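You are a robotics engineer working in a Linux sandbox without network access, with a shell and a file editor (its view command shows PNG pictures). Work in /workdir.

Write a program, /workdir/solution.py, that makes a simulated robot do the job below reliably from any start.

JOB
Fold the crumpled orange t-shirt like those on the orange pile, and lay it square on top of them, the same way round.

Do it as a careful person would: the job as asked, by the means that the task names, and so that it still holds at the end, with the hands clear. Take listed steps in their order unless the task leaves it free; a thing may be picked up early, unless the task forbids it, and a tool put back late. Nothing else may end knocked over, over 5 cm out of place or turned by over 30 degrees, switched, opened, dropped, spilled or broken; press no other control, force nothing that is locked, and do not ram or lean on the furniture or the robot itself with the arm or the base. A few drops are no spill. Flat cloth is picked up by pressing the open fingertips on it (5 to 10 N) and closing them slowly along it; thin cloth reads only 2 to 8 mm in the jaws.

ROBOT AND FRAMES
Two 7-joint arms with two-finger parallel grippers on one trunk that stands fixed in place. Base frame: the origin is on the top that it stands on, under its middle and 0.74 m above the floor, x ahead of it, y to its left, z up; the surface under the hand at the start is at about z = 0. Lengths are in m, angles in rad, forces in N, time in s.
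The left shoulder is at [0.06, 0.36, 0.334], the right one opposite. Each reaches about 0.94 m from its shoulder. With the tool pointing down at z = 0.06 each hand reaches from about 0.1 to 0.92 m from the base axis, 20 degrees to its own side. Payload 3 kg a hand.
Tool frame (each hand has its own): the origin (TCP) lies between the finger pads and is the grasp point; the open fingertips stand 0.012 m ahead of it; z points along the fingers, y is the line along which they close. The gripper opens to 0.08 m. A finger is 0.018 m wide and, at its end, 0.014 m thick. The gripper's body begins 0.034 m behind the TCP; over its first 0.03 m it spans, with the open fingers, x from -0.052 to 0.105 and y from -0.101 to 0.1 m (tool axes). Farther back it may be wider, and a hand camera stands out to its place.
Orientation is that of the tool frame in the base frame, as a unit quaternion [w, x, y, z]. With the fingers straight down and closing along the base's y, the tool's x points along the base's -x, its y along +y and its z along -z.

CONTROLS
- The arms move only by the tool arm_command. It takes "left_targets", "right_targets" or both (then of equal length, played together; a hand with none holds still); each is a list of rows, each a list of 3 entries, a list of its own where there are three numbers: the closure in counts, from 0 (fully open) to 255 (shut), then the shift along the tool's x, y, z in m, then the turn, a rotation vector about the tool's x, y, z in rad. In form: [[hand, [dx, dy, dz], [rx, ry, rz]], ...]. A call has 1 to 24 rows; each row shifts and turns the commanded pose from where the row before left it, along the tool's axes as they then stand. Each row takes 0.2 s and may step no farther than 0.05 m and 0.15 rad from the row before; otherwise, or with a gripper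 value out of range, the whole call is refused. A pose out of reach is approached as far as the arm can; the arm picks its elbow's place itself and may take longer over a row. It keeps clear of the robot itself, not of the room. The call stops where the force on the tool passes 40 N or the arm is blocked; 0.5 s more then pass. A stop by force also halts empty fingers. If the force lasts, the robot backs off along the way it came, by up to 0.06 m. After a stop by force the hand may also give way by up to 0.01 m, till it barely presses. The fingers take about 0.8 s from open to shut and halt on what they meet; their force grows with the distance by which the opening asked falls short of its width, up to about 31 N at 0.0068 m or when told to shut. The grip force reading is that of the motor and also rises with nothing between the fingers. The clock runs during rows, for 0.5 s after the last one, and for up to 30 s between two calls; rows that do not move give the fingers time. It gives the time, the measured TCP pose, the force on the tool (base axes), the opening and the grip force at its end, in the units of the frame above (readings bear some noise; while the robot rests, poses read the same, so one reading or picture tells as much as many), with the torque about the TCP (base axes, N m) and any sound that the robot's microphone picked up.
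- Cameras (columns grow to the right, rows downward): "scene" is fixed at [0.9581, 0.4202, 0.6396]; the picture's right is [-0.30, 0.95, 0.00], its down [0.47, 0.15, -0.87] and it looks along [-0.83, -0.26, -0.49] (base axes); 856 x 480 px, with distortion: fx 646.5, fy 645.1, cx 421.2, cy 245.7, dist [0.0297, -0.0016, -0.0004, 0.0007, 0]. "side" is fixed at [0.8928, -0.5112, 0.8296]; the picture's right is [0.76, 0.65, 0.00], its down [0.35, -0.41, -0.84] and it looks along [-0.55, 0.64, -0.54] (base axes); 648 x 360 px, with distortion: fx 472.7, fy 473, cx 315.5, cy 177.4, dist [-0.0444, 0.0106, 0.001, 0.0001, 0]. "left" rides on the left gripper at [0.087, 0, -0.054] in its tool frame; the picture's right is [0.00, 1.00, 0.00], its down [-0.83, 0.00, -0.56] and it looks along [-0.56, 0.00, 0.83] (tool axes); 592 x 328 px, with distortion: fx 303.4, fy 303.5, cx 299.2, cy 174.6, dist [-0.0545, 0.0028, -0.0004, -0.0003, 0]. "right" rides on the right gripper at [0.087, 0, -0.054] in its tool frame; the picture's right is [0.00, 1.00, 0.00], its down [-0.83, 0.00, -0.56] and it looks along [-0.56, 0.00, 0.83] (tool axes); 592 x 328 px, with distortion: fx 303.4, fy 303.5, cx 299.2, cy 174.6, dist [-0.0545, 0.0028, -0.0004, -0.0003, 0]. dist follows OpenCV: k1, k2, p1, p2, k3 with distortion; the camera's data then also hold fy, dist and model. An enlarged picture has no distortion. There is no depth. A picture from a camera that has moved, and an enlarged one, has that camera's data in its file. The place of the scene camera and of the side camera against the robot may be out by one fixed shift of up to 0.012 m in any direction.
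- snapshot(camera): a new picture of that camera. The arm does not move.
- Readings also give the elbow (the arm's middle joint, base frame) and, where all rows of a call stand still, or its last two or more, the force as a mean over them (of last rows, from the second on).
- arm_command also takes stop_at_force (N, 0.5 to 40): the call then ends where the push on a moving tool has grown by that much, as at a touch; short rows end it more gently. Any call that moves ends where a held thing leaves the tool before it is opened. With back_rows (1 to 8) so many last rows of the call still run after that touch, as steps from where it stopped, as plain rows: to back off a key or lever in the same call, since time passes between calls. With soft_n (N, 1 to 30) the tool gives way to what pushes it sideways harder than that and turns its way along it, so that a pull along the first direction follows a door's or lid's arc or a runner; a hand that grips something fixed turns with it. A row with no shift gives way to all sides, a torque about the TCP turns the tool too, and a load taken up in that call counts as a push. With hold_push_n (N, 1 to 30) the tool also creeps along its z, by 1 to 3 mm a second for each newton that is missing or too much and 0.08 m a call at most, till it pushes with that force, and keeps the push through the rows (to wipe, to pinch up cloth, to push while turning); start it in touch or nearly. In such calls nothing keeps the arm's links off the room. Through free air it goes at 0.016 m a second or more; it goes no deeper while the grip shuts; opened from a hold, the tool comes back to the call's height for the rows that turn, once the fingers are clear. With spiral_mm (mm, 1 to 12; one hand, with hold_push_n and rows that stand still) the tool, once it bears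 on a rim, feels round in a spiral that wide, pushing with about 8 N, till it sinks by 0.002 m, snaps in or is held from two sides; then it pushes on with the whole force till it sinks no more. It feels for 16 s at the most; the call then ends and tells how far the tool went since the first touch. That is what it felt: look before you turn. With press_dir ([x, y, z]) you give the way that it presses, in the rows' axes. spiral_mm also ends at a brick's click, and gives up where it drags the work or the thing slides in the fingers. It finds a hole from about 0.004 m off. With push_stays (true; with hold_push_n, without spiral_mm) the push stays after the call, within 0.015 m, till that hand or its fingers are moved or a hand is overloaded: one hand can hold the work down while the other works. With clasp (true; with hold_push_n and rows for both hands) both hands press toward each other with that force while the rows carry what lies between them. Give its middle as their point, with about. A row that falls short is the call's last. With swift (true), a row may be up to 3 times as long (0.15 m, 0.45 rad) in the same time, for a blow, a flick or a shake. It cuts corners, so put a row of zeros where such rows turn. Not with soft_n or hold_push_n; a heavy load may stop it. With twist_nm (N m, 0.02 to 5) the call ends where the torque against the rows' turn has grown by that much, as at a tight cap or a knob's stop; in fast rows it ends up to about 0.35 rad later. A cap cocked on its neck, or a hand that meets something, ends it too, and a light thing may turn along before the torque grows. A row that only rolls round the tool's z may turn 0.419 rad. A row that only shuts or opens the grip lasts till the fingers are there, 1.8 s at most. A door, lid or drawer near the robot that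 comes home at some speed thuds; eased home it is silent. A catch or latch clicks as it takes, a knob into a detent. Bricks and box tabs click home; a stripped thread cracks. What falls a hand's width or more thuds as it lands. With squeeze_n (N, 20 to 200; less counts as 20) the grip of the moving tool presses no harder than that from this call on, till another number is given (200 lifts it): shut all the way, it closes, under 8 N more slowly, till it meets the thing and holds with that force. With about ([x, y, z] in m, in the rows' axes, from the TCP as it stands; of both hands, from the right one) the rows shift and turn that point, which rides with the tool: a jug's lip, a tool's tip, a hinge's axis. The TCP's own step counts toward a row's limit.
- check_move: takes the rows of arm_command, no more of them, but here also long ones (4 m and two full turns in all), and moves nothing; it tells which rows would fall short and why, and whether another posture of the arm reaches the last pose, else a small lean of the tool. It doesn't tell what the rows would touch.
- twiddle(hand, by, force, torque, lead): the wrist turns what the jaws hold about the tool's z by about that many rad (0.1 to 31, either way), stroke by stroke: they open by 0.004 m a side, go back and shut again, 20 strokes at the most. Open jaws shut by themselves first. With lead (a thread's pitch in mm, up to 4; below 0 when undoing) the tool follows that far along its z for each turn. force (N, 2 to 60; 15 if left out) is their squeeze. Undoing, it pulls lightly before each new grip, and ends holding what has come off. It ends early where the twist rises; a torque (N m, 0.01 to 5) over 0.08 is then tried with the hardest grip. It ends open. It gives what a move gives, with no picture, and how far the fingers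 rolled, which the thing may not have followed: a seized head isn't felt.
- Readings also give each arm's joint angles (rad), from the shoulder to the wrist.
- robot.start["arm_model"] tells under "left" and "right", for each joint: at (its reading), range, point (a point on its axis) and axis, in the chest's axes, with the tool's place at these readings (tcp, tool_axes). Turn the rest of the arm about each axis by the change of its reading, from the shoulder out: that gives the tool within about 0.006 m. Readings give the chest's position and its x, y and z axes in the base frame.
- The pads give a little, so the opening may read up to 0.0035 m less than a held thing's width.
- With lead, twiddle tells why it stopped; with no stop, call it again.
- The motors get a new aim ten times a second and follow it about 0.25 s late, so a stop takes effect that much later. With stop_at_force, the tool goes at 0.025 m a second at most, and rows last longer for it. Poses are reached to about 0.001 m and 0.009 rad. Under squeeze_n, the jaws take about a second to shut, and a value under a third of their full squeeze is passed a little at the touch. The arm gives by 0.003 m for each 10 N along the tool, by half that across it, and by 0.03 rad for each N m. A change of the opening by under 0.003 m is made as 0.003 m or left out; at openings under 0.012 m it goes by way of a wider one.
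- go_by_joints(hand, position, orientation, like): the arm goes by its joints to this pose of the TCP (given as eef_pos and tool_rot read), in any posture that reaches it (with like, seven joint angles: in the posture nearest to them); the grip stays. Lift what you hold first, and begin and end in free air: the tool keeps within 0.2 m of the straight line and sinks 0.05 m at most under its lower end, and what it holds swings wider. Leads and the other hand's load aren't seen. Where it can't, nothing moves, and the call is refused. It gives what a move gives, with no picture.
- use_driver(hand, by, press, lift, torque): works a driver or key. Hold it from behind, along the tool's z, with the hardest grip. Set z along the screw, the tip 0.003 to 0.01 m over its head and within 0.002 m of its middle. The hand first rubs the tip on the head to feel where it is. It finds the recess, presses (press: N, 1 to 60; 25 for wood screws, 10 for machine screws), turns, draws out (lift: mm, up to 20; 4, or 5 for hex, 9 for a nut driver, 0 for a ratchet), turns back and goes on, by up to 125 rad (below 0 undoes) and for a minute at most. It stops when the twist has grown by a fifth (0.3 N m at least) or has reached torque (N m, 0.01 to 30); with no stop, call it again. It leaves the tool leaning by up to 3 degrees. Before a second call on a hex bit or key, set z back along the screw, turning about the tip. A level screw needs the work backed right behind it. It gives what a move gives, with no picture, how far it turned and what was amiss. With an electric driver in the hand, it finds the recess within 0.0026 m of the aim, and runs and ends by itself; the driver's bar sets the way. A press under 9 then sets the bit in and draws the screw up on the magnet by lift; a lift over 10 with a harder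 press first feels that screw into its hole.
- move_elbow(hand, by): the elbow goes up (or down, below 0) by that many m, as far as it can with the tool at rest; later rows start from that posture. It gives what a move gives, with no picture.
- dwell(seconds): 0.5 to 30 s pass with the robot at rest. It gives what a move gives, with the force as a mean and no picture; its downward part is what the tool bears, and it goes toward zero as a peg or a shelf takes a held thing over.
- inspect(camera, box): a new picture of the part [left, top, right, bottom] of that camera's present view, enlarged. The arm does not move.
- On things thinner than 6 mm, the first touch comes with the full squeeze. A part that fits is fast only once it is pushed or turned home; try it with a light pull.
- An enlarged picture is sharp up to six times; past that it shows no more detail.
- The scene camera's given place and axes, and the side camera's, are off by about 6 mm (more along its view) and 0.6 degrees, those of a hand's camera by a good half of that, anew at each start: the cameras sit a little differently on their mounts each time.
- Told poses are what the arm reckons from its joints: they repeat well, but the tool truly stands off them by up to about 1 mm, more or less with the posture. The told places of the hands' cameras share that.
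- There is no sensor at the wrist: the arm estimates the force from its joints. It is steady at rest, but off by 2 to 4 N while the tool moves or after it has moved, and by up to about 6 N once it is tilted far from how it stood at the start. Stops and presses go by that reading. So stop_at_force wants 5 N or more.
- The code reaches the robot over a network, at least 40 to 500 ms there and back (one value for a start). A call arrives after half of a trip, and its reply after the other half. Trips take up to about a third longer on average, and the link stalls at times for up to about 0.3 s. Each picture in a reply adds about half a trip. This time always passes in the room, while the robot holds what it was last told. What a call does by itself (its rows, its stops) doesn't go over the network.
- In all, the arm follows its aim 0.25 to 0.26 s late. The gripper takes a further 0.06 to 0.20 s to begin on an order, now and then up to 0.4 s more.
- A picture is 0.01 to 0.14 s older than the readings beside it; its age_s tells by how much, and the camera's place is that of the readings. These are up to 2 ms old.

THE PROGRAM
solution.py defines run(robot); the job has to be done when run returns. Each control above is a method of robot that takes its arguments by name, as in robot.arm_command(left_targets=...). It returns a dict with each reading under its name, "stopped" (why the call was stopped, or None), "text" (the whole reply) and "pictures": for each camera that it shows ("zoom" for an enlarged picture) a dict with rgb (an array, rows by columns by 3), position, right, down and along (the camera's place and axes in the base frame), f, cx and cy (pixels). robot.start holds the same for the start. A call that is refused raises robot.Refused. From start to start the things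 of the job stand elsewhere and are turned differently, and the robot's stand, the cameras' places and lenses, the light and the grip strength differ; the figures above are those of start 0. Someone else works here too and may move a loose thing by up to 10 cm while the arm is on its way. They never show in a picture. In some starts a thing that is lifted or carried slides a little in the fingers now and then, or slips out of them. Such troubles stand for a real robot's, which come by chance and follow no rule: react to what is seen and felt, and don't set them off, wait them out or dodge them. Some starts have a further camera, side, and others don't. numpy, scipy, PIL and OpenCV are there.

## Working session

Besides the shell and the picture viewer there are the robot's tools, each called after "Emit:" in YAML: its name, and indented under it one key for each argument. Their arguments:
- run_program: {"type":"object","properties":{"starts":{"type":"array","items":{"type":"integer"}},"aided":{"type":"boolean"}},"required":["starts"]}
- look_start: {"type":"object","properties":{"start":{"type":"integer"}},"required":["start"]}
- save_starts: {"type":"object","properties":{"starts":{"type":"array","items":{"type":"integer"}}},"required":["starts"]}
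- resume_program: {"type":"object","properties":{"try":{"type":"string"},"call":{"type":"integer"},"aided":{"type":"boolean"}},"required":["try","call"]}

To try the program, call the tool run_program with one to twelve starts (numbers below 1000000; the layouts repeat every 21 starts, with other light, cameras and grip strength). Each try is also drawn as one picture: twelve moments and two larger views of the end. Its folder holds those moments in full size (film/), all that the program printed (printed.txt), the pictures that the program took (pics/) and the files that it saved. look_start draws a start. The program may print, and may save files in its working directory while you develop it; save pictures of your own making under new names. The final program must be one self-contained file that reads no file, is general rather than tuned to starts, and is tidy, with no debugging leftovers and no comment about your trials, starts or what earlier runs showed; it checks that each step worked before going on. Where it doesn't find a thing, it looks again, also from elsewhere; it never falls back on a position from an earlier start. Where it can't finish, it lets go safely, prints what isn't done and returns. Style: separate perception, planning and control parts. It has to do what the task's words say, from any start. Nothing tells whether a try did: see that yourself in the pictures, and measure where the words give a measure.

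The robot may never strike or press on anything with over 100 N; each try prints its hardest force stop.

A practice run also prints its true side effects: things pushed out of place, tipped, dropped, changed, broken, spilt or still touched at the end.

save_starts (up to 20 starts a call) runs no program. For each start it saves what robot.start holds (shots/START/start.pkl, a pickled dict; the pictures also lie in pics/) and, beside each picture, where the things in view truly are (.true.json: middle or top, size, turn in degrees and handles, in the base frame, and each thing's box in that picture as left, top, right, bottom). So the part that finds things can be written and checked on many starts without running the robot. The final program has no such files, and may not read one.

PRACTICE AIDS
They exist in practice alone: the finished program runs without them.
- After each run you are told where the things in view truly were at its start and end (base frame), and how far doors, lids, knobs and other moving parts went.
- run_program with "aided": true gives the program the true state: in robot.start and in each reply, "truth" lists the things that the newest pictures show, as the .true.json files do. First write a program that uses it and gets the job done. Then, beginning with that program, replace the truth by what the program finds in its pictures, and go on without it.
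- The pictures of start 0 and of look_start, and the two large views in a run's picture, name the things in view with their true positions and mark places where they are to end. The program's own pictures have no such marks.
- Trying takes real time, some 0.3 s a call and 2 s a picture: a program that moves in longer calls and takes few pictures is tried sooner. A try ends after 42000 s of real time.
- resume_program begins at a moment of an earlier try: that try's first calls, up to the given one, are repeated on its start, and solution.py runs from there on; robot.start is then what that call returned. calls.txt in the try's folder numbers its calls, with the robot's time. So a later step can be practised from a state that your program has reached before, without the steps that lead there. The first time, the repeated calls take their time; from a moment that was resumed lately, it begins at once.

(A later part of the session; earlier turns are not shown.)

```bash
cd /workdir; sed -n 1,330p src/c_plan.py
```

```text
# ======================================================================== planning

DOWN = np.diag([-1.0, 1.0, -1.0])
OPEN = 0.08
FIXED, PRESSING, LOOSE = (0, 0, 0), (0.35, 0.2, 0.03), (1.0, 0.6, 0.6)
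HOLDING, CARRYING = (0.3, 0.3, 0.3), (0.3, 0.5, 0.6)


def attitude(yaw, lean):
    """Tool axes for fingers that point down, turned by yaw and then tipped toward lean (x, y in rad)."""
    zero = np.zeros_like(yaw)
    tip = Rotation.from_rotvec(np.stack([lean[..., 1], -lean[..., 0], zero], -1).reshape(-1, 3))
    turn = Rotation.from_rotvec(np.stack([zero, zero, yaw], -1).reshape(-1, 3))
    return (tip * turn).as_matrix().reshape(np.shape(yaw) + (3, 3)) @ DOWN


def at(point, height):
    return np.array([point[0], point[1], height])


class Key:
    """A wanted pose on a hand's route: x, y, z, yaw and lean.

    Yaw, pitch and roll may give by about their slack where the arms need it, x and y by their play.
    The yaw of a key with a grasp counts from the yaw of that grasp, so that the cloth isn't wrung.
    """

    def __init__(self, position, yaw=0.0, lean=(0.0, 0.0), slack=LOOSE, grasp=None, play=0.0):
        self.wanted = np.array([*position, yaw, *lean], float)
        self.slack = np.array([play, play, 0, *slack], float)
        self.parent, self.inherited = grasp, np.array([0, 0, 0, 1, 0, 0])

    @property
    def position(self):
        return self.wanted[:3]

    def moved_to(self, position, yaw=0.0, lean=(0.0, 0.0), slack=FIXED, play=0.0):
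        """A key at another place, whose whole attitude counts from this one's."""
        key = Key(position, yaw, lean, slack, self, play)
        key.inherited = np.array([0, 0, 0, 1, 1, 1])
        return key

    def above(self, height, slack=FIXED, aslant=(0.0, 0.0)):
        return self.moved_to(self.position + height * at(aslant, 1), slack=slack)


class Detour(Key):
    """The middle of a stretch through free air, which may lie off the straight way."""

    def __init__(self):
        super().__init__((0, 0, 0))
        self.slack[:3] = 0.08


@dataclass
class Leg:
    """A straight stretch of a route. Hands without a key stay; ease starts and ends it gently."""
    stage: str
    keys: dict
    speed: float = 0.45
    opening: float = None
    ease: bool = False
    poses: dict = None


@dataclass
class Route:
    """Legs, one after the other. Where it is reversible, the jaws may take the cloth either way round."""
    legs: list = field(default_factory=list)
    reversible: bool = True
    cost: float = 0.0

    def add(self, *arguments, **options):
        self.legs.append(Leg(*arguments, **options))

    def travel(self, stage, keys, opening):
        self.add(stage, {side: Detour() for side in keys}, speed=0.6, opening=opening)
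        self.add(stage, keys, speed=0.6)

    def last(self, side):
        return [leg.keys[side] for leg in self.legs if side in leg.keys][-1]

    def stage(self, *names):
        return [leg for leg in self.legs if leg.stage in names]

    def narrow(self, by):
        """Brings the hands closer while they lay the cloth down and let go."""
        for leg in self.stage('lay', 'leave'):
            step = np.pad(unit((leg.poses['left'] - leg.poses['right'])[:2]) * by / 2, (0, 4))
            leg.poses = {side: pose - SIGN[side] * step for side, pose in leg.poses.items()}


class ArmModel:
    """Both arms: follows tool paths by least joint motion and tells where they would run into trouble."""
    HAND_BALLS = np.array([[0, 0, -0.25, 0.05], [0, 0, -0.185, 0.05], [0, 0, -0.12, 0.05],
                           *[[0, y, -0.066, 0.036] for y in (-0.072, -0.024, 0.024, 0.072)],
                           [0.05, 0, -0.07, 0.022], [0.088, 0, -0.056, 0.022], [-0.036, 0, -0.08, 0.02],
                           [0, -0.03, -0.01, 0.02], [0, 0.03, -0.01, 0.02]])
    HAND_CORNERS = np.array([*[[x, y, -0.034] for x in (-0.025, 0.025) for y in (-0.101, 0, 0.101)],
                             [0.105, 0, -0.04], [-0.052, 0, -0.045]])
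    MAST_BALLS = np.array([[-0.12 * z, 0, z] for z in np.arange(0.05, 0.8, 0.07)])
    ARM_RADII = np.array([0.095, 0.075] + [0.065] * 5 + [0.06] * 5 + [0.067] * 2)
    GAP = 0.035
    LENGTH = 0.708                          # from the shoulder to the wrist, nearly stretched
    WRIST = np.array([-0.088, 0.2104])      # outward and up from the TCP, with the fingers down

    def __init__(self, start):
        def part(name):
            return np.array([start['arm_model'][side][name] for side in SIDES], float)

        chest, axes = np.array(start['chest position']), np.array(start['chest axes'])
        points = chest + np.concatenate([part('point'), part('tcp')[:, None]], 1) @ axes
        self.shoulders, self.links = points[:, 0], np.diff(points, axis=1)
        self.rest, self.axes = part('at'), part('axis') @ axes
        self.tool = (part('tool_axes') @ axes).swapaxes(1, 2)
        self.cross = np.cross(np.eye(3), self.axes[..., None, :])
        self.low, self.high = part('range')[..., 0] + 0.14, part('range')[..., 1] - 0.12
        self.low[:, 3], self.low[:, 5] = 0.62, -0.1     # an arm stays bent and its wrist unflipped
        self.low[:, 6], self.high[:, 6] = self.low[:, 6] + 0.15, self.high[:, 6] - 0.15

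    def easy_yaw(self, side, position):
        """The yaw in the middle of the wrist's range."""
        return heading(position - self.shoulders[SIDES.index(side)]) - SIGN[side] * np.pi / 4

    def lacking_lean(self, side, pose):
        """The lean to add to a pose, away from the shoulder, that brings the wrist within the arm's length."""
        offset = pose[:3] - self.shoulders[SIDES.index(side)]
        outward, tilts = unit(offset[:2]), np.linspace(-0.8, 1.3, 43)
        wrists = [np.linalg.norm(offset[:2]), offset[2]] + turned(self.WRIST, tilts)
        least = tilts[np.maximum(np.linalg.norm(wrists, axis=1), self.LENGTH).argmin()]
        return outward * max(least - pose[4:] @ outward, 0)

    def pose_of(self, side, position, axes, joints):
        """A measured pose as position, yaw and lean; the last joint tells how far the wrist is wound."""
        lean = unit(axes[:2, 2]) * np.arccos(np.clip(-axes[2, 2], -1, 1))
        yaw = heading((attitude(0.0, lean) @ DOWN).T @ -axes[:, 0])
        wound = self.easy_yaw(side, position) + SIGN[side] * (joints[6] - (self.low + self.high)[0, 6] / 2)
        return np.array([*position, wound + wrapped(yaw - wound), *lean])

    def plain_posture(self, side, position, joints):
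        """Joint angles like the given ones, but with the elbow straight above the arm's line."""
        bearing = -SIGN[side] * heading(position - self.shoulders[SIDES.index(side)])
        return [bearing, joints[1], 0.0, joints[3], 0.0, joints[5], bearing]

    def _forward(self, joints):
        """The joints' places and then the TCP, the joints' axes, and the tool's axes."""
        angle = (joints - self.rest)[..., None, None]
        frames = np.eye(3) + np.sin(angle) * self.cross + (1 - np.cos(angle)) * (self.cross @ self.cross)
        for index in range(1, 7):
            frames[..., index, :, :] = frames[..., index - 1, :, :] @ frames[..., index, :, :]
        links = np.einsum('...ij,...j->...i', frames, self.links)
        points = self.shoulders[:, None] + np.cumsum(np.insert(links, 0, 0, axis=-2), -2)
        return points, np.einsum('...ij,...j->...i', frames, self.axes), frames[..., -1, :, :] @ self.tool

    def _track(self, joints, positions, tools):
        """The joint angles along paths given as (path, time, hand, ...)."""
        joints, history = np.broadcast_to(joints, (len(positions), 2, 7)), []
        for position, tool in zip(positions.swapaxes(0, 1), tools.swapaxes(0, 1)):
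            for _ in range(2):
                points, axes, now = self._forward(joints)
                error = np.concatenate([position - points[..., -1, :], np.cross(now, tool, axis=-2).sum(-1) / 2], -1)
                jacobian = np.concatenate([np.cross(axes, points[..., -1:, :] - points[..., :-1, :]), axes], -1)
                square = jacobian.swapaxes(-1, -2) @ jacobian + 6e-4 * np.eye(6)
                joints = joints + (jacobian @ np.linalg.solve(square, error[..., None]))[..., 0].clip(-0.5, 0.5)
            history.append(joints)
        return np.stack(history, 1)

    def _balls(self, points, axes):
        """Centres of the balls that cover each arm from its base to its wrist."""
        shoulder, upper, elbow, wrist = (points[..., index, :] for index in (0, 2, 3, 5))
        balls = [shoulder * [1, 1, 0.15], shoulder * [1, 1, 0.6]]
        balls += [shoulder + side * 0.055 * axes[..., 1, :] for side in (-1, 1)]
        balls += [shoulder + share * (upper - shoulder) for share in (0.35, 0.7, 1)]
        balls += [elbow + side * 0.05 * axes[..., 3, :] for side in (-1, 1)]
        balls += [elbow + share * (wrist - elbow) for share in (0.25, 0.5, 0.75)]
        balls += [wrist + side * 0.03 * axes[..., 5, :] for side in (-1, 1)]
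        return np.stack(balls, -2)

    def _stretch(self, positions, fingers):
        """The least distance from each shoulder to its wrist, which circles the fingers' line."""
        offset = positions - self.WRIST[1] * fingers - self.shoulders
        return np.hypot((offset * fingers).sum(-1), np.linalg.norm(np.cross(offset, fingers), axis=-1) + self.WRIST[0])

    def troubles(self, joints, poses, pile):
        """For paths (path, time, hand, pose): by how much each kind of margin is missed, 1 being little."""
        def excess(amounts):
            return np.linalg.norm(np.maximum(amounts, 0).reshape(poses.shape[:2] + (-1,)), axis=-1)

        def crowding(first, second, reach):
            squares = ((first ** 2).sum(-1)[..., None] + (second ** 2).sum(-1)[..., None, :]
                       - 2 * first @ second.swapaxes(-1, -2))
            return excess(reach + self.GAP - np.sqrt(np.maximum(squares, 0)))

        positions, tools = poses[..., :3], attitude(poses[..., 3], poses[..., 4:])
        joints = self._track(joints, positions, tools)
        points, axes, _ = self._forward(joints)
        hand, corners = (positions[..., None, :] + local[:, :3] @ tools.swapaxes(-1, -2)
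                         for local in (self.HAND_BALLS, self.HAND_CORNERS))
        arm, hand_radii = self._balls(points, axes), self.HAND_BALLS[:, 3]
        whole, radii = np.concatenate([arm, hand], -2), np.append(self.ARM_RADII, hand_radii)
        kinds = [excess(np.maximum(self.low - joints, joints - self.high)) / 0.03,
                 excess(self._stretch(positions, tools[..., 2]) - self.LENGTH) / 0.003,
                 crowding(whole[:, :, 0], whole[:, :, 1], radii[:, None] + radii) / 0.005,
                 crowding(hand, arm[..., :7, :], hand_radii[:, None] + self.ARM_RADII[:7] - 0.01) / 0.005,
                 crowding(whole, self.MAST_BALLS, radii[:, None] + 0.04) / 0.005,
                 excess(0.015 - corners[..., 2]) / 0.003]
        if pile is not None:
            above = corners[..., 2] - PILE_HEIGHT
            kinds.append(excess(0.015 - np.maximum(pile.distance(corners[..., :2]), above)) / 0.003)
            # Past the pile the room is unknown: nothing goes there low down or beside the shoulder.
            drift = 0.2 * np.maximum(self.shoulders[0, 0] - whole[..., 0], 0)
            past = whole[..., 1] + radii + drift - max(pile.centre[1] + 0.17, self.shoulders[0, 1] + 0.14)
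            unknown = np.maximum(0.12 - (whole[..., 2] - radii), 0.08 - (whole[..., 0] - radii))
            kinds.append(excess(np.minimum(past, unknown)) / 0.01)
        return np.stack(kinds, -1)


class RouteFitter:
    """Bends a route's keys so that both arms can follow it, clear of everything."""

    def __init__(self, model, route, poses, joints, pile):
        self.model, self.route, self.joints, self.pile = model, route, joints, pile
        self.keys, self.sides = [Key(pose[:3], pose[3], pose[4:], FIXED) for pose in poses], list(SIDES)
        self.index = [[0, 1]]
        for leg in route.legs:
            self.index.append([self._enter(side, leg.keys[side]) if side in leg.keys else before
                               for side, before in zip(SIDES, self.index[-1])])
        self.wanted = np.array([key.wanted for key in self.keys])
        self.slack = np.array([key.slack for key in self.keys])
        self.free = self.slack > 0
        self.starts = np.unique([self._first_guess(dict(zip(SIDES, flips)))
                                 for flips in ((0, 0), (0, 1), (1, 0), (1, 1))], axis=0)
        steps = abs(np.diff(self._corners(self._poses(self.starts)[1]), axis=1))
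        needed = np.maximum(np.linalg.norm(steps[..., :3], axis=-1) / 0.11, steps[..., 3] / 0.55).max((0, 2))
        self.times = np.concatenate([leg + np.arange(1, count + 1) / count
                                     for leg, count in enumerate(np.ceil(needed + 1e-6))])
        # Hands that start inside a margin may take the first legs to leave it.
        inside = model.troubles(joints, np.array(poses)[None, None], pile)[0]
        self.allowance = inside * np.clip(2 - self.times, 0, 1)[:, None]

    def _enter(self, side, key):
        if key not in self.keys:
            if key.parent:
                self._enter(side, key.parent)
            self.keys.append(key)
            self.sides.append(side)
        return self.keys.index(key)

    def _first_guess(self, flips):
        """The jaws can close either way round: the way that is easier for the wrist, or the other.

        Far from its shoulder a hand has to lean.
        """
        bends = np.zeros_like(self.wanted)
        for index, (key, side) in enumerate(zip(self.keys, self.sides)):
            if key.slack[3] and not key.parent and not isinstance(key, Detour):
                off = self.model.easy_yaw(side, key.position) - key.wanted[3]
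                rest = wrapped(2 * off) / 2 if self.route.reversible else wrapped(off)
                flip = flips[side] and self.route.reversible and any(other.parent is key for other in self.keys)
                bends[index, 3] = off - rest + flip * np.pi * np.sign(rest)
            if key.slack[4] and not isinstance(key, Detour):
                bends[index, 4:] = self.model.lacking_lean(side, self._poses(bends[self.free][None])[1][0, index])
        return bends[self.free]

    def _poses(self, unknowns):
        bends = np.zeros((len(unknowns),) + self.wanted.shape)
        bends[:, self.free] = unknowns
        poses = self.wanted + bends
        for index, key in enumerate(self.keys):
            if key.parent:
                poses[:, index] += key.inherited * poses[:, self.keys.index(key.parent)]
        return bends, poses

    def _corners(self, poses):
        """Both hands' poses at the start and at the end of each leg."""
        corners = poses[:, self.index]
        for leg, row in enumerate(self.index):
            for hand, index in enumerate(row):
                if isinstance(self.keys[index], Detour):
                    corners[:, leg, hand] += (corners[:, leg - 1, hand] + corners[:, leg + 1, hand]) / 2
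        return corners

    def _troubles(self, poses):
        corners, leg = self._corners(poses), np.ceil(self.times - 1e-9).astype(int)
        share = (leg - self.times)[:, None, None]
        paths = corners[:, leg] * (1 - share) + corners[:, leg - 1] * share
        return np.maximum(self.model.troubles(self.joints, paths, self.pile) - self.allowance, 0)

    def _residuals(self, unknowns):
        bends, poses = self._poses(unknowns.reshape(-1, unknowns.shape[-1]))
        bends[..., 3] = wrapped(2 * bends[..., 3]) / 2
        bends[..., 4:] = turned(bends[..., 4:], -poses[..., 3])
        values = np.hstack([bends[:, self.free] / self.slack[self.free], self._troubles(poses).reshape(len(poses), -1)])
        return values.reshape(unknowns.shape[:-1] + (-1,))

    def fit(self):
        """Sets the poses of the route's legs. Gives the route, or None if the arms can't follow it."""
        probe = np.tile([0.002] * 3 + [0.01] * 3, (len(self.keys), 1))[self.free]
        starts = self.starts[np.argsort((self._residuals(self.starts) ** 2).sum(-1))]
        results = []
        for start in starts[:3]:
            bends, cost = minimise(self._residuals, start[None], probe, rounds=14)
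            results.append((cost[0], self._poses(bends)[1]))
            if cost[0] < 6:
                break
        self.route.cost, poses = min(results, key=lambda result: result[0])
        for leg, corner in zip(self.route.legs, self._corners(poses)[0, 1:]):
            leg.poses = {side: pose for side, pose in zip(SIDES, corner) if side in leg.keys}
        return self.route if self._troubles(poses).max() < 2.5 else None


@dataclass
class Spot:
    """Where to pinch: the jaws close across the way inward, from that opening, on cloth that high."""
    point: np.ndarray
    inward: np.ndarray
    height: float = 0.0
    opening: float = 0.05
    lean: tuple = (0.0, 0.0)

    @classmethod
    def at_corner(cls, point, inward, opening=0.05):
        return cls(point + (opening / 2 - 0.003) * inward, inward, opening=opening)


@dataclass
class Hold:
    """A way to hang the shirt between the hands, with its measures."""
    span: float             # the hands' distance, with the cloth taut
    depth: float            # how far the cloth hangs below them
```

```bash
cd /workdir; sed -n 331,620p src/c_plan.py; cat src/d_control.py
```

```text
    breadth: float          # how far it reaches to either side of their middle
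    nearest: float          # the hands' least distance while they lift it


BY_DIAGONAL = Hold(0.55, 0.30, 0.30, 0.0)
BY_SLEEVES = Hold(0.47, 0.353, 0.27, 0.3)
BY_HEM = Hold(0.312, 0.455, 0.25, 0.272)


@dataclass
class Course:
    """The hands' middle lays the cloth down from start to end; the left hand goes on its left (1) or right (-1).

    At the end the fingers lean back along it by the pitch.
    """
    start: np.ndarray
    end: np.ndarray
    handed: int = 1
    pitch: float = 0.28

    @property
    def way(self):
        return unit(self.end - self.start)


class Planner:
    """Draws up the routes of the job's moves, in a work area beside the pile."""
    HANG_HEIGHT = 0.62
    TRAIL_HEIGHT = 0.27
    TRAIL_LINE = 0.42
    RELEASE_HEIGHT = 0.02
    GRIP_OUT = 0.075                # from the strip's middle to each hand
    FIRST_ON_PILE, LAST_ON_PILE = -0.115, 0.092     # the hands' way, from the pile's middle
    NEAREST, FARTHEST = 0.195, 0.937    # their limits there: ahead of the base, and from the right shoulder

    def __init__(self, pile, table):
        self.pile = pile
        self.left_edge = pile.centre[1] - 0.125
        inside = np.array([self.TRAIL_LINE, self.left_edge - 0.28])
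        self.far_edge = inside[0] + table.reach(inside, AHEAD, 0.3)
        self.right_edge = inside[1] - table.reach(inside, -LEFTWARD, 0.12)
        self.middle = np.array([self.TRAIL_LINE, min(0.0, inside[1])])

    # ---- looking

    @staticmethod
    def look_keys(shift=0.0):
        return {side: Key((0.363, SIGN[side] * 0.2 + shift, 0.64), 0.0, (-0.35, 0.0), FIXED) for side in SIDES}

    def pile_keys(self):
        """The left hand's camera looks straight down on the pile."""
        return {'left': Key(at(self.pile.centre + 0.06 * AHEAD, 0.5), 0.0, (-0.6, 0.0), FIXED),
                'right': self.look_keys()['right']}

    @staticmethod
    def aside_key(side):
        """Out of the other hand's way, looking at the work area."""
        return Key((0.42, SIGN[side] * 0.38, 0.58), 0.0, (-0.3, -SIGN[side] * 0.4), (0.1, 0.1, 0.1), play=0.02)

    @classmethod
    def to_look(cls, poses, goals):
        route = Route()
        low = {side: Key(pose[:3], pose[3], pose[4:], FIXED) for side, pose in poses.items() if pose[2] < 0.15}
        if low:
            cls._let_go(route, low)
        route.travel('return', goals, OPEN)
        return route

    # ---- taking and letting go

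    @staticmethod
    def _reach(route, spots):
        """Down to the spots from above. Gives the grasps."""
        grasps = {side: Key(at(spot.point, spot.height + 0.021), heading(spot.inward), spot.lean, PRESSING)
                  for side, spot in spots.items()}
        route.travel('reach', {side: key.above(0.1, HOLDING) for side, key in grasps.items()},
                     max(spot.opening for spot in spots.values()))
        route.add('reach', {side: key.above(0.03) for side, key in grasps.items()}, speed=0.35)
        route.add('reach', grasps, speed=0.15)
        return grasps

    @staticmethod
    def _let_go(route, ends, aslant=(0.0, 0.0)):
        route.add('leave', ends, opening=0.035)
        route.add('leave', {side: key.above(0.04, FIXED, aslant) for side, key in ends.items()}, speed=0.2)
        route.add('leave', {side: key.above(0.13, LOOSE, aslant) for side, key in ends.items()})

    @classmethod
    def _finish(cls, route):
        """The hands let go, rise clear of the cloth and go back to look."""
        cls._let_go(route, route.legs[-1].keys)
        route.travel('return', cls.look_keys(), OPEN)
        return route

    def put_down(self, poses, holding, share):
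        """The hands lower what they hold, so far toward the work area's middle; a free hand gets out of the way."""
        route = Route()
        now = {side: Key(pose[:3], pose[3], pose[4:], FIXED) for side, pose in poses.items()}
        for side in set(SIDES) - set(holding):
            route.add('lay', {side: now[side].above(0.08, LOOSE)})
            route.travel('lay', {side: self.aside_key(side)}, OPEN)
        shift = share * (self.middle - np.mean([poses[side][:2] for side in holding], axis=0))
        for height in (max(poses[side][2] for side in holding), 0.07):
            route.add('lay', {side: Key(at(poses[side][:2] + shift, height), grasp=now[side]) for side in holding},
                      speed=0.25)
        return route

    # ---- spreading

    def fetch(self, spot):
        """The left hand lifts the cloth off the pile and lays it on the work area."""
        route = Route()
        route.add('reach', {'right': self.aside_key('right')}, speed=0.6)
        grasp = self._reach(route, {'left': spot})['left']
        for stage, point, height in (('lift', (spot.point + [0.5, spot.point[1]]) / 2, 0.5),
                                     ('lay', self.middle + 0.2 * LEFTWARD, 0.42), ('lay', self.middle - 0.1 * LEFTWARD, 0.06)):
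            route.add(stage, {'left': Key(at(point, height), grasp=grasp)}, speed=0.3)
        return self._finish(route)

    def trail(self, spot):
        """The right hand hangs the cloth up and drags it to the right, so that its lowest point trails."""
        route = Route()
        route.add('reach', {'left': self.aside_key('left')}, speed=0.6)
        grasp = self._reach(route, {'right': spot})['right']
        start = np.array([self.TRAIL_LINE, min(0.12, self.left_edge - 0.15)])
        end = np.array([self.TRAIL_LINE, max(start[1] - 0.56, self.right_edge + 0.07)])
        turn = wrapped(2 * (np.pi / 2 - heading(spot.inward))) / 2
        route.add('lift', {'right': Key(at((2 * spot.point + start) / 3, 0.33), turn / 2, grasp=grasp)})
        route.add('lift', {'right': Key(at(start, self.HANG_HEIGHT), turn, grasp=grasp)}, speed=0.3, ease=True)
        drop = np.array([self.TRAIL_LINE, max(end[1], self.right_edge + 0.11)])
        for stage, point, height in (('lay', (start + end) / 2, self.TRAIL_HEIGHT + 0.04),
                                     ('lay', end, self.TRAIL_HEIGHT), ('leave', drop, 0.06)):
            route.add(stage, {'right': Key(at(point, height), turn, grasp=grasp)}, speed=0.35)
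        self._let_go(route, {'right': route.last('right')})
        return route

    def course_ahead(self, hold):
        y = min(0.0, self.left_edge - hold.breadth)
        end = min(0.31 + hold.depth, 0.69, self.far_edge - 0.035)
        return Course(np.array([end - hold.depth - 0.045, y]), np.array([end, y]))

    def course_back(self, hold):
        y = min(0.0, self.left_edge - hold.breadth)
        end = min(0.32, self.far_edge - 0.025 - hold.depth)
        return Course(np.array([end + hold.depth + 0.045, y]), np.array([end, y]), handed=-1, pitch=-0.4)

    def courses_across(self, hold):
        """To the right and to the left, with the left hand on the course's right."""
        x, left = min(0.42, self.far_edge - hold.breadth), min(0.24, self.left_edge - 0.035)
        ends = np.array([[x, left], [x, left - hold.depth - 0.05]])
        return [Course(*ends, handed=-1), Course(*ends[::-1], handed=-1)]

    def courses(self, hold, handed):
        """Where to lay the shirt down so that it falls face up, with its wearer's left (1) or right (-1)
        in the left hand. Once it is face up, the edge of its hem can only turn under, where it does no harm.
        """
        if hold is BY_HEM:
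            return [self.course_ahead(hold)] if handed > 0 else self.courses_across(hold)
        return [self.course_back(hold) if handed > 0 else self.course_ahead(hold)]

    def spread(self, spots, places, hold, course):
        """Both hands hang the cloth up by two points and lay it down, dragging it straight.

        A hand without a spot holds its point already. The route has the cloth taut from its laying on.
        """
        route = Route()
        grasps = self._reach(route, spots)
        points = {side: spots[side].point if side in spots else places[side][:2] for side in SIDES}
        between, line = (points['left'] + points['right']) / 2, points['left'] - points['right']
        last_line = wrapped(heading(course.way) + (course.handed - 1) * np.pi / 2) + np.pi / 2
        swing = last_line - (np.pi / 2 + wrapped(heading(line) - np.pi / 2))

        def yaw(side, share):
            """Turned so far toward the yaw at which the pleat in the jaws points at the other hand."""
            if side not in spots:
                return last_line
            return share * (swing + wrapped(2 * (heading(line) - heading(spots[side].inward))) / 2)

        def keys(point, z, pitch=0.0, span=hold.span, share=1.0, toe=0.0, slack=HOLDING, play=0.0):
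            half = direction(last_line - (1 - share) * swing) * span / 2
            return {side: Key(at(point + SIGN[side] * half, z), yaw(side, share) - SIGN[side] * course.handed * toe,
                              -course.way * pitch, slack, grasps.get(side), play) for side in SIDES}

        slack_span = np.clip(np.linalg.norm(line), hold.nearest, hold.span - 0.04)
        top = np.clip(course.start, [0.32, -0.2], [0.5, 0.1])
        first_height = max([0.55 * hold.depth] + [places[side][2] for side in SIDES if side not in spots])
        route.add('lift', keys(0.6 * between + 0.4 * top, first_height, span=slack_span, share=0.4,
                               slack=LOOSE, play=0.015), speed=0.35)
        route.add('lift', keys(top, hold.depth + 0.07, span=slack_span, slack=LOOSE), speed=0.35)
        taut = keys(top, hold.depth + 0.07)
        route.add('stretch', {side: route.last(side).moved_to(taut[side].position) for side in SIDES}, speed=0.2)
        route.add('lay', keys(course.start, hold.depth + 0.03, slack=LOOSE), speed=0.2, ease=True)
        route.add('lay', keys(course.end - 0.06 * course.way, 0.07, course.pitch), speed=0.3)
        route.add('lay', keys(course.end, self.RELEASE_HEIGHT, course.pitch, toe=0.4), speed=0.15)
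        return self._finish(route)

    # ---- folding

    def tuck(self, spots, outward):
        """Both hands lift the line of a fold till the side hangs free, and lay it back with the side underneath."""
        route = Route()
        grasps = self._reach(route, spots)
        middle = np.mean([spot.point for spot in spots.values()], axis=0)
        for stage, inward, height, lean, speed in (
                ('lift', 0.09, 0.11, 0.0, 0.25), ('lift', 0.17, 0.215, 0.0, 0.25), ('lay', 0.10, 0.10, 0.15, 0.2),
                ('lay', 0.04, 0.05, 0.3, 0.2), ('lay', -0.01, 0.022, 0.3, 0.15)):
            route.add(stage, {side: grasps[side].moved_to(
                at(spot.point - outward * inward + 0.002 * unit(spot.point - middle), height),
                lean=-outward * lean, slack=HOLDING) for side, spot in spots.items()}, speed=speed)
        return self._finish(route)

    def last_on_pile(self, short, across=0.0):
        """Where a hand's way onto the pile ends. Short of the fold's place, that is higher and a little to the right."""
        return at(self.pile.point(self.LAST_ON_PILE - short, across - 0.7 * short),
                  PILE_HEIGHT + np.sqrt(0.035 ** 2 + 0.27 * short))

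    def shortfall(self, right_shoulder, grip_out):
        """How far short of the fold's place the right hand runs out of reach."""
        shorts = np.arange(0, 0.06, 0.002)
        ends = np.array([self.last_on_pile(short, -grip_out) for short in shorts])
        return shorts[np.maximum(np.linalg.norm(ends - right_shoulder, axis=1), self.FARTHEST).argmin()]

    def onto_pile(self, spots, middle, late, short):
        """Both hands lift the strip by its middle, so that it hangs double, and lay it on the pile from its collar end.

        Where the arms are crowded, the ends touch down so much too late. Where the right hand has to let go
        so much too soon, the left one finishes alone.
        """
        route = Route(reversible=False)
        grasps = self._reach(route, spots)
        turn = wrapped(self.pile.angle + np.pi / 2 - heading(spots['left'].point - spots['right'].point))

        def keys(position, turn=turn, pitch=0.0):
            return {side: Key(position + at(1.03 * turned(spot.point - middle, turn), 0), turn,
                              turned(np.array(spot.lean), turn) - direction(self.pile.angle) * pitch, CARRYING, grasps[side])
                    for side, spot in spots.items()}

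        start = self.pile.point(self.FIRST_ON_PILE, 0)
        start = self.pile.point(self.FIRST_ON_PILE + max(self.NEAREST - start[0], 0) + late, 0.3 * short)
        before, clear = np.array([max(start[0] + 0.03, 0.32), start[1] - 0.03]), PILE_HEIGHT + 0.285
        route.add('lift', keys(at(middle, 0.13), turn=0.0), speed=0.15)
        route.add('lift', keys(at(middle, clear), turn=0.0), speed=0.2)
        route.add('lay', keys(at(before, clear), pitch=0.2), speed=0.17, ease=True)
        route.add('lay', keys(at(start, clear - 0.02), pitch=0.6), speed=0.09, ease=True)
        route.add('lay', keys(at(start, clear - 0.065), pitch=0.6), speed=0.1)
        route.add('lay', keys(at(self.pile.point(self.LAST_ON_PILE - 0.06, -0.3 * short), PILE_HEIGHT + 0.08 + short),
                              pitch=0.35), speed=0.2)
        ends = keys(self.last_on_pile(0), pitch=0.3)
        if short:
            early = {'left': keys(self.last_on_pile(0, -short) + [0, 0, short / 2], pitch=0.3)['left'],
                     'right': keys(self.last_on_pile(short), pitch=0.3)['right']}
            route.add('lay', early, speed=0.12)
            self._let_go(route, {'right': early['right']}, aslant=-LEFTWARD)
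            del ends['right']
        route.add('leave' if short else 'lay', ends, speed=0.12)
        self._let_go(route, ends)
        route.add('return', {'right': Key(at(self.middle + 0.1 * LEFTWARD, 0.4))})
        route.travel('return', self.pile_keys(), OPEN)
        return route


def corner_pairs(shirt):
    """The corners by which to lay the shirt down, best first: those for both hands, the hold, and
    whether the wearer's left (1) or right (-1) is in the left hand.

    Laid by its hem it falls flat. Laid by its sleeves it shows both corners of its hem.
    """
    rated = []
    for name, hold, detour in (('hem', BY_HEM, 0), ('sleeve', BY_SLEEVES, 7)):
        corners = {sign: shirt.corner(name, sign) for sign in (1, -1)}
        doubt = corners[1].doubt + corners[-1].doubt
        for sign in (1, -1):
            line = corners[sign].point - corners[-sign].point
            swing = wrapped(np.pi / 2 - heading(line))
            if doubt < 10 + detour and abs(swing) < 2.1 and np.linalg.norm(line) > 0.15:
                handed = sign * shirt.left
                rated.append((doubt + detour + swing ** 2 - 1.5 * handed,
                              {'left': corners[sign], 'right': corners[-sign]}, hold, handed))
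    return [entry[1:] for entry in sorted(rated, key=lambda entry: entry[0])]


# ======================================================================== control

class Mishap(Exception):
    """A move didn't work out; the job has to look again."""


class Hands:
    """Sends routes to the robot and checks what comes of them."""
    ROW_TIME = 0.2
    MOST_ROWS = 24
    SHUT, TWO_LAYERS, EMPTY = 0.012, 0.0029, 0.0006     # what the jaws read

    def __init__(self, robot):
        self.robot, self.state = robot, robot.start
        self.model = ArmModel(robot.start)
        self.aim = {side: self._measured(side) for side in SIDES}
        self.opening = {side: min(self.state[side + '_width'], OPEN) for side in SIDES}

    def _measured(self, side):
        w, x, y, z = self.state[side + '_tool_rot']
        axes = Rotation.from_quat([x, y, z, w]).as_matrix()
        return self.model.pose_of(side, np.array(self.state[side + '_eef_pos']), axes, self.state[side + '_joint angles'])

    @property
    def places(self):
        return {side: self.aim[side][:3].copy() for side in SIDES}

    def fit(self, route, pile):
        joints = np.array([self.state[side + '_joint angles'] for side in SIDES])
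        return RouteFitter(self.model, route, [self.aim[side] for side in SIDES], joints, pile).fit()

    def _send(self, rows, **options):
        """Plays rows, each {side: (pose, opening)}. Tells whether the hands came to their end."""
        targets, largest = {}, 0.0
        for side in rows[0]:
            poses = np.array([self.aim[side]] + [row[side][0] for row in rows])
            axes = attitude(poses[:, 3], poses[:, 4:])
            shifts = np.einsum('rji,rj->ri', axes[:-1], np.diff(poses[:, :3], axis=0))
            turns = Rotation.from_matrix(axes[:-1].swapaxes(1, 2) @ axes[1:]).as_rotvec()
            largest = max(largest, np.linalg.norm(shifts, axis=1).max() / 0.05, np.linalg.norm(turns, axis=1).max() / 0.15)
            targets[side + '_targets'] = [[round(255 * (1 - row[side][1] / OPEN)), shift.round(6).tolist(), turn.round(6).tolist()]
                                          for row, shift, turn in zip(rows, shifts, turns)]
        if largest > 0.99:
            options['swift'] = True
        self.state = self.robot.arm_command(**targets, **options)
        arrived = not self.state['stopped']
        for side, (pose, opening) in rows[-1].items():
            self.aim[side], self.opening[side] = pose, opening
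            off = self._measured(side) - pose
            arrived &= np.linalg.norm(off[:3]) < 0.02 and abs(wrapped(off[3])) + np.linalg.norm(off[4:]) < 0.15
        if not arrived or 'hold_push_n' in options:
            self.aim.update({side: self._measured(side) for side in rows[0]})
        return arrived

    def _rows(self, legs):
        now = {side: (self.aim[side], self.opening[side]) for side in SIDES if any(side in leg.keys for leg in legs)}
        rows = []
        for leg in legs:
            steps = {side: pose - now[side][0] for side, pose in leg.poses.items()}
            haste = 1.6 if leg.ease else 1.0
            count = max(int(np.ceil(max(np.linalg.norm(step[:3]) / min(leg.speed * self.ROW_TIME, 0.14 / haste),
                                        (abs(step[3]) + np.linalg.norm(step[4:])) * haste / 0.4, 1e-3)))
                        for step in steps.values())
            shares = np.arange(1, count + 1) / count
            for share in (1 - np.cos(np.pi * shares)) / 2 if leg.ease else shares:
                rows.append({side: (pose + share * steps[side], opening if leg.opening is None else leg.opening)
                             if side in steps else (pose, opening) for side, (pose, opening) in now.items()})
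            now = rows[-1]
        return rows

    def follow(self, legs):
        """Where a hand lags and so ends a call, both go on from there."""
        rows, lags = self._rows(legs), 0
        while rows:
            sent = rows[:self.MOST_ROWS]
            if self._send(sent):
                rows = rows[len(sent):]
                continue
            lags += 1
            gaps = [max(np.linalg.norm((pose - self.aim[side]) * [1, 1, 1, 0.1, 0.1, 0.1])
                        for side, (pose, _) in row.items()) for row in sent]
            if self.state['stopped'] or lags > 3 or min(gaps) > 0.05:
                raise Mishap(self.state['stopped'] or 'a hand fell short')
            rows = rows[np.argmin(gaps) + 1:] or rows[-1:]

    def settle(self, side, pose):
        """Takes an empty hand to a pose in free air, in a plain posture: elbows drift round in time."""
        joints = self.state[side + '_joint angles']
        if abs(joints[2]) < 0.3 and abs(self.aim[side] - pose).max() < 0.01:
            return
        x, y, z, w = Rotation.from_matrix(attitude(pose[3], pose[4:])).as_quat().tolist()
        try:
            self.state = self.robot.go_by_joints(hand=side, position=pose[:3].tolist(), orientation=[w, x, y, z],
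                                                 like=self.model.plain_posture(side, pose[:3], joints))
        except self.robot.Refused:
            return
        self.aim[side] = self._measured(side)

    def holds(self, side):
        return self.opening[side] == 0 and self.state[side + '_width'] > self.EMPTY

    def require_hold(self, sides):
        for side in sides:
            if not self.holds(side):
                raise Mishap(f'the {side} hand holds no cloth')

    def _shut(self, sides, force):
        """Presses the open fingertips on the cloth and shuts them along it. Where they jam, it goes on from there."""
        for _ in range(3):
            widths = {side: min(self.state[side + '_width'], self.opening[side] or OPEN) for side in sides}
            if max(widths.values()) < self.SHUT:
                break
            rest = {side: (self.aim[side], width if width > self.SHUT else 0.0) for side, width in widths.items()}
            self._send([rest] * 4 + [{side: (self.aim[side], 0.0) for side in sides}], hold_push_n=force)
            if not self.state['stopped']:
                break

    def pinch(self, sides, force):
        """Pinches up the cloth. A hand that misses the lower of its two layers tries once more, wider and harder."""
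        starts = {side: (self.aim[side], min(self.opening[side] + 0.015, OPEN)) for side in sides}
        self._shut(sides, force)
        thin = [side for side in sides if self.state[side + '_width'] < self.TWO_LAYERS]
        if thin:
            self._send([{side: (self.aim[side] + [0, 0, 0.003, 0, 0, 0], 0.03) for side in thin}] * 3
                       + [{side: (starts[side][0] + [0, 0, height, 0, 0, 0], starts[side][1]) for side in thin}
                          for height in (0.015, 0.025, 0.025, 0.025, 0.012, 0.0)])
            self._shut(thin, 10)
        self.require_hold(sides)

    def stretch(self, legs):
        """Moves the hands apart till the cloth between them is taut. Gives by how much it is short."""
        rows = self._rows(legs)[:self.MOST_ROWS]
        whole = self._send(rows, stop_at_force=5)
        self.require_hold(SIDES)
        left_over = sum(np.linalg.norm((rows[-1][side][0] - self.aim[side])[:2]) for side in SIDES)
        return 0.0 if whole else left_over + 0.015

    def pictures(self, sides):
        return [self.robot.snapshot(camera=side)['pictures'][side] for side in sides]
```

```bash
cd /workdir; cat dev/ed.py; cat dev/build.sh; cat dev/debug.py; cat dev/pk.py; ls runs | tail -20
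```

```text
A,B,C,D,E=['/workdir/src/'+n for n in('a_head.py','b_percept.py','c_plan.py','d_control.py','e_job.py')]
def sub(p,a,b):
    s=open(p).read(); assert s.count(a)==1,(p,a,s.count(a)); open(p,'w').write(s.replace(a,b))
def cut(p,a,z,b):
    s=open(p).read(); assert s.count(a)==1,(p,a,s.count(a)); i=s.index(a); j=s.index(z,i) if z else len(s); open(p,'w').write(s[:i]+b+s[j:])
#!/bin/bash
# build.sh [clean]
cd /workdir; cat src/[a-e]_*.py > dev/clean.py; cat dev/clean.py dev/debug.py > dev/cur.py


# ---- development only
import time as _time, pickle as _pickle
_LOG = open('log.txt', 'w', buffering=1)
def log(*a): print(*a, file=_LOG)
def _r(v, n=3): return np.round(np.asarray(v, float), n).tolist()
def _wrap(cls, name, show=None):
    old = getattr(cls, name)
    def new(self, *a, **k):
        t = _time.process_time()
        if cls is Job: log('>>', name, 't=%.1f' % self.hands.state['clock'])
        out = old(self, *a, **k)
        if show: log('  ', name, show(self, out, a, k), 'cpu %.1f' % (_time.process_time() - t))
        return out
    setattr(cls, name, new)
def _sent(self, out, a, k):
    s = self.state; T = s.get('truth', []); T = T if isinstance(T, list) else T.get('things', [])
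    t = [{k: v for k, v in t.items() if k in ('own_corners', 'neck', 'top_z')} for t in T if t['name'] == 'orange t-shirt']
    return '%d rows t=%.1f real=%.0f %s %s' % (len(a[0]), s['clock'], _time.time() - _T0, 'ok' if out else 'SHORT ' + str(s['stopped'])[:90], k) + ''.join(
        '\n        %s p=%s F=%s w=%.4f q=%s' % (h[0], _r(s[h + '_eef_pos']), _r(s[h + '_wrist_force'], 1), s[h + '_width'], _r(s[h + '_joint angles'], 1)) for h in SIDES if h in a[0][0]) + ('\n        %s' % t if t and _TRUTH else '')
_troubles = RouteFitter._troubles
def _kept(self, poses):
    self.last = _troubles(self, poses); return self.last
RouteFitter._troubles = _kept
def _fit(self, out, a, k):
    tr = self.last[0]
    return '%s cost %.1f worst %s at leg %.1f' % ('ok' if out else 'NONE', self.route.cost, _r(tr.max(0), 1), self.times[tr.max(1).argmax()])
_T0 = _time.time(); _TRUTH = True; _LIMIT = 6200; _ONCE = True; _FILM = True
_wrap(Hands, '_send', _sent); _wrap(RouteFitter, 'fit', _fit)
_wrap(Hands, 'stretch', lambda s, o, a, k: 'short by %.3f' % o)
_wrap(Job, 'trail', lambda s, o, a, k: 'length %.3f tail %s' % (o[1], _r(o[0].point)))
_wrap(Shirt, '__init__', lambda s, o, a, k: 'area %.2f open %d misfit %.1f uneven %.0f left %d teal %.2f lie %s %s' % (s.garment.area / SHIRT.area, s.open, s.misfit * 1e3, s.unevenness() * 1e3, s.left, s.garment.print_share, _r(s.lie, 2), [(n[0], g, _r(c.point), _r(c.doubt, 1)) for n in ('hem', 'sleeve') for g in (1, -1) for c in [s.corner(n, g)]]))
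_wrap(Job, 'survey', lambda s, o, a, k: 'area %.2f' % (o.area / SHIRT.area) if o else 'nothing')
_note = Job.note_pile
def _noted(s, *a):
    _note(s, *a); log('   pile %s %.1f %s print %s' % (_r(s.pile.centre), np.degrees(s.pile.angle), _r(s.pile.size), _r(s.pile_print)))
Job.note_pile = _noted
for _n in ('untangle', 'lay_again', 'place', 'fetch'): _wrap(Job, _n)
_wrap(Job, 'tuck', lambda s, o, a, k: 'middle %s up %s' % (_r(a[1]), _r(a[2])))
_wrap(Job, 'tuck_sides', lambda s, o, a, k: 'strip %s %.1f %s out %.3f widths %s' % (_r(o[1].centre), np.degrees(o[1].angle), _r(o[1].size), o[1].distance(o[0].outline).max(),
      [[int(1e3 * o[0].reach(o[1].point(x, 0), direction(o[1].angle + g * np.pi / 2), 0.01)) for g in (-1, 1)] for x in (-.2, -.1, 0, .1, .18)]))
_wrap(Planner, 'spread', lambda s, o, a, k: '%s %s %s' % ({h: _r(p.point) for h, p in a[0].items()}, a[2].span, _r([a[3].start, a[3].end], 2)))
_wrap(Planner, 'onto_pile', lambda s, o, a, k: '%s %s' % ({h: _r(p.point) for h, p in a[0].items()}, _r(a[2:])))
_misplacement = misplacement
def misplacement(view, pile, pile_print):
    for region in view.garments(PILE_HEIGHT + 0.015):
        teal = region.teal
        if region.distance(pile.centre) < 0:
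            p = turned(region.points - pile.centre, -pile.angle)
            log('   TOP edges out (near, right, far, left)', _r(np.r_[-p.min(0), p.max(0)] - np.tile(pile.size / 2, 2)), 'print', _r(teal.mean(0) - pile_print) if len(teal) else None, len(teal) * CELL ** 2)
    return _misplacement(view, pile, pile_print)
_advance = Job.advance
def _limited(self):
    if _time.time() - _T0 > _LIMIT: raise SystemExit
    return _advance(self)
Job.advance = _limited
def zoom(robot, point, half=0.17):
    for camera in ('scene', 'side'):
        try:
            if camera not in _CAMS: _CAMS[camera] = robot.start.get('pictures', {}).get(camera) or robot.snapshot(camera=camera)['pictures'][camera]
            p = _CAMS[camera]; u, v = project(p, np.array(point, float)); s = p['f'] * half / np.linalg.norm(np.array(point) - p['position']); H, W = p['rgb'].shape[:2]
            robot.inspect(camera=camera, box=[int(max(u - s, 0)), int(max(v - s * .65, 0)), int(min(u + s, W - 1)), int(min(v + s * .65, H - 1))])
        except Exception as e: log('zoom failed', str(e)[:60])
_CAMS = {}
_check = Job.check_pile
def _checked(self):
    out = _check(self); log('   check', out)
    if _FILM: zoom(self.hands.robot, at(self.pile.centre, 0.05), 0.22)
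    if out and _ONCE: print('check:', out); raise SystemExit
    return out
Job.check_pile = _checked
_run = run
def run(robot):
    try: _run(robot)
    except SystemExit: print('stopped early')
"""top views of the pile before / after placing: pk.py run dirs"""
import sys; sys.path.insert(0,'/workdir/dev')
from tp import *
ims=[]
for d in sys.argv[1:]:
    tops=[c for c in map(load,sorted(glob.glob(d+'/pics/*_left.png'))) if c['along'][2]<-.99 and abs(c['position'][2]-.59)<.05]
    pile=None
    for c in tops:
        v=View([c]); r=find_pile(v)
        if pile is None: pile=r; continue
        if r and abs(r[0].size-pile[0].size).max()<.003 and abs(r[0].centre-pile[0].centre).max()<.002 and abs(r[1]-pile[1]).max()<.002: continue
        b=pile[0]; box=(b.centre[0]-.16,b.centre[0]+.16,b.centre[1]-.16,b.centre[1]+.16); res=.0007
        im=np.ascontiguousarray(np.clip(geo.ortho(c,*box,res=res,z=.058)*1.15,0,255).astype(np.uint8)); P=lambda p:(int((box[3]-p[1])/res),int((box[1]-p[0])/res))
        for m,col in((0,(0,255,255)),(.025,(255,0,255))): cv2.polylines(im,[np.array([P(b.point(a*(b.size[0]/2+m),g*(b.size[1]/2+m))) for a,g in((1,1),(1,-1),(-1,-1),(-1,1))])],True,col,1)
        cv2.circle(im,P(pile[1]),3,(255,255,0),-1)
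        for region in v.garments(.058):
            if region.distance(b.centre)<0:
                W=[[int(1e3*region.reach(b.point(x,0),direction(b.angle+g*np.pi/2),.005)) for x in(-.09,-.05,0,.05,.09)] for g in(1,-1)]
                L=[[int(1e3*region.reach(b.point(0,y),direction(b.angle+g),.005)) for y in(.08,.05,0,-.05,-.08)] for g in(np.pi,0)]
                print(d[-11:],'pile',b.centre.round(3),round(np.degrees(b.angle),1),b.size.round(3),'left',W[0],'right',W[1],'near',L[0],'far',L[1])
        cv2.putText(im,d.split('/')[-1],(4,14),0,.5,(255,255,255),1); ims.append(cv2.resize(im,(456,456)))
sheet(ims,'/workdir/pics/o.png',n=min(4 if len(ims)!=6 else 3,len(ims)))
018_start2
018_start20
018_start41
018_start5
019_start13
019_start2
019_start23
019_start34
020_start21
020_start22
020_start23
020_start24
020_start32
020_start41
021_start26
021_start27
021_start31
021_start44
021_start55
021_start62
```

```bash
cd /workdir; python3 dev/pk.py runs/021_start44 runs/021_start55 runs/021_start62 runs/021_start27 runs/021_start31
```

```text
021_start44 pile [0.373 0.584] 0.0 [0.23  0.204] left [99, 113, 120, 109, 103] right [101, 107, 107, 97, 91] near [98, 110, 102, 106, 102] far [123, 121, 127, 127, 129]
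021_start55 pile [0.373 0.578] -0.0 [0.23  0.208] left [87, 126, 111, 95, 89] right [105, 118, 115, 109, 105] near [100, 104, 104, 106, 104] far [117, 123, 127, 131, 131]
021_start62 pile [0.268 0.533] 1.2 [0.234 0.211] left [97, 116, 113, 110, 103] right [97, 109, 107, 94, 90] near [102, 108, 107, 111, 109] far [115, 117, 118, 119, 116]
021_start27 pile [0.368 0.371] -0.0 [0.228 0.206] left [111, 111, 111, 105, 103] right [94, 112, 110, 100, 98] near [110, 112, 104, 116, 112] far [115, 118, 119, 118, 118]
021_start31 pile [0.32  0.388] 1.5 [0.23  0.205] left [104, 127, 128, 122, 109] right [105, 118, 108, 103, 100] near [108, 108, 114, 111, 116] far [118, 119, 118, 116, 115]
```

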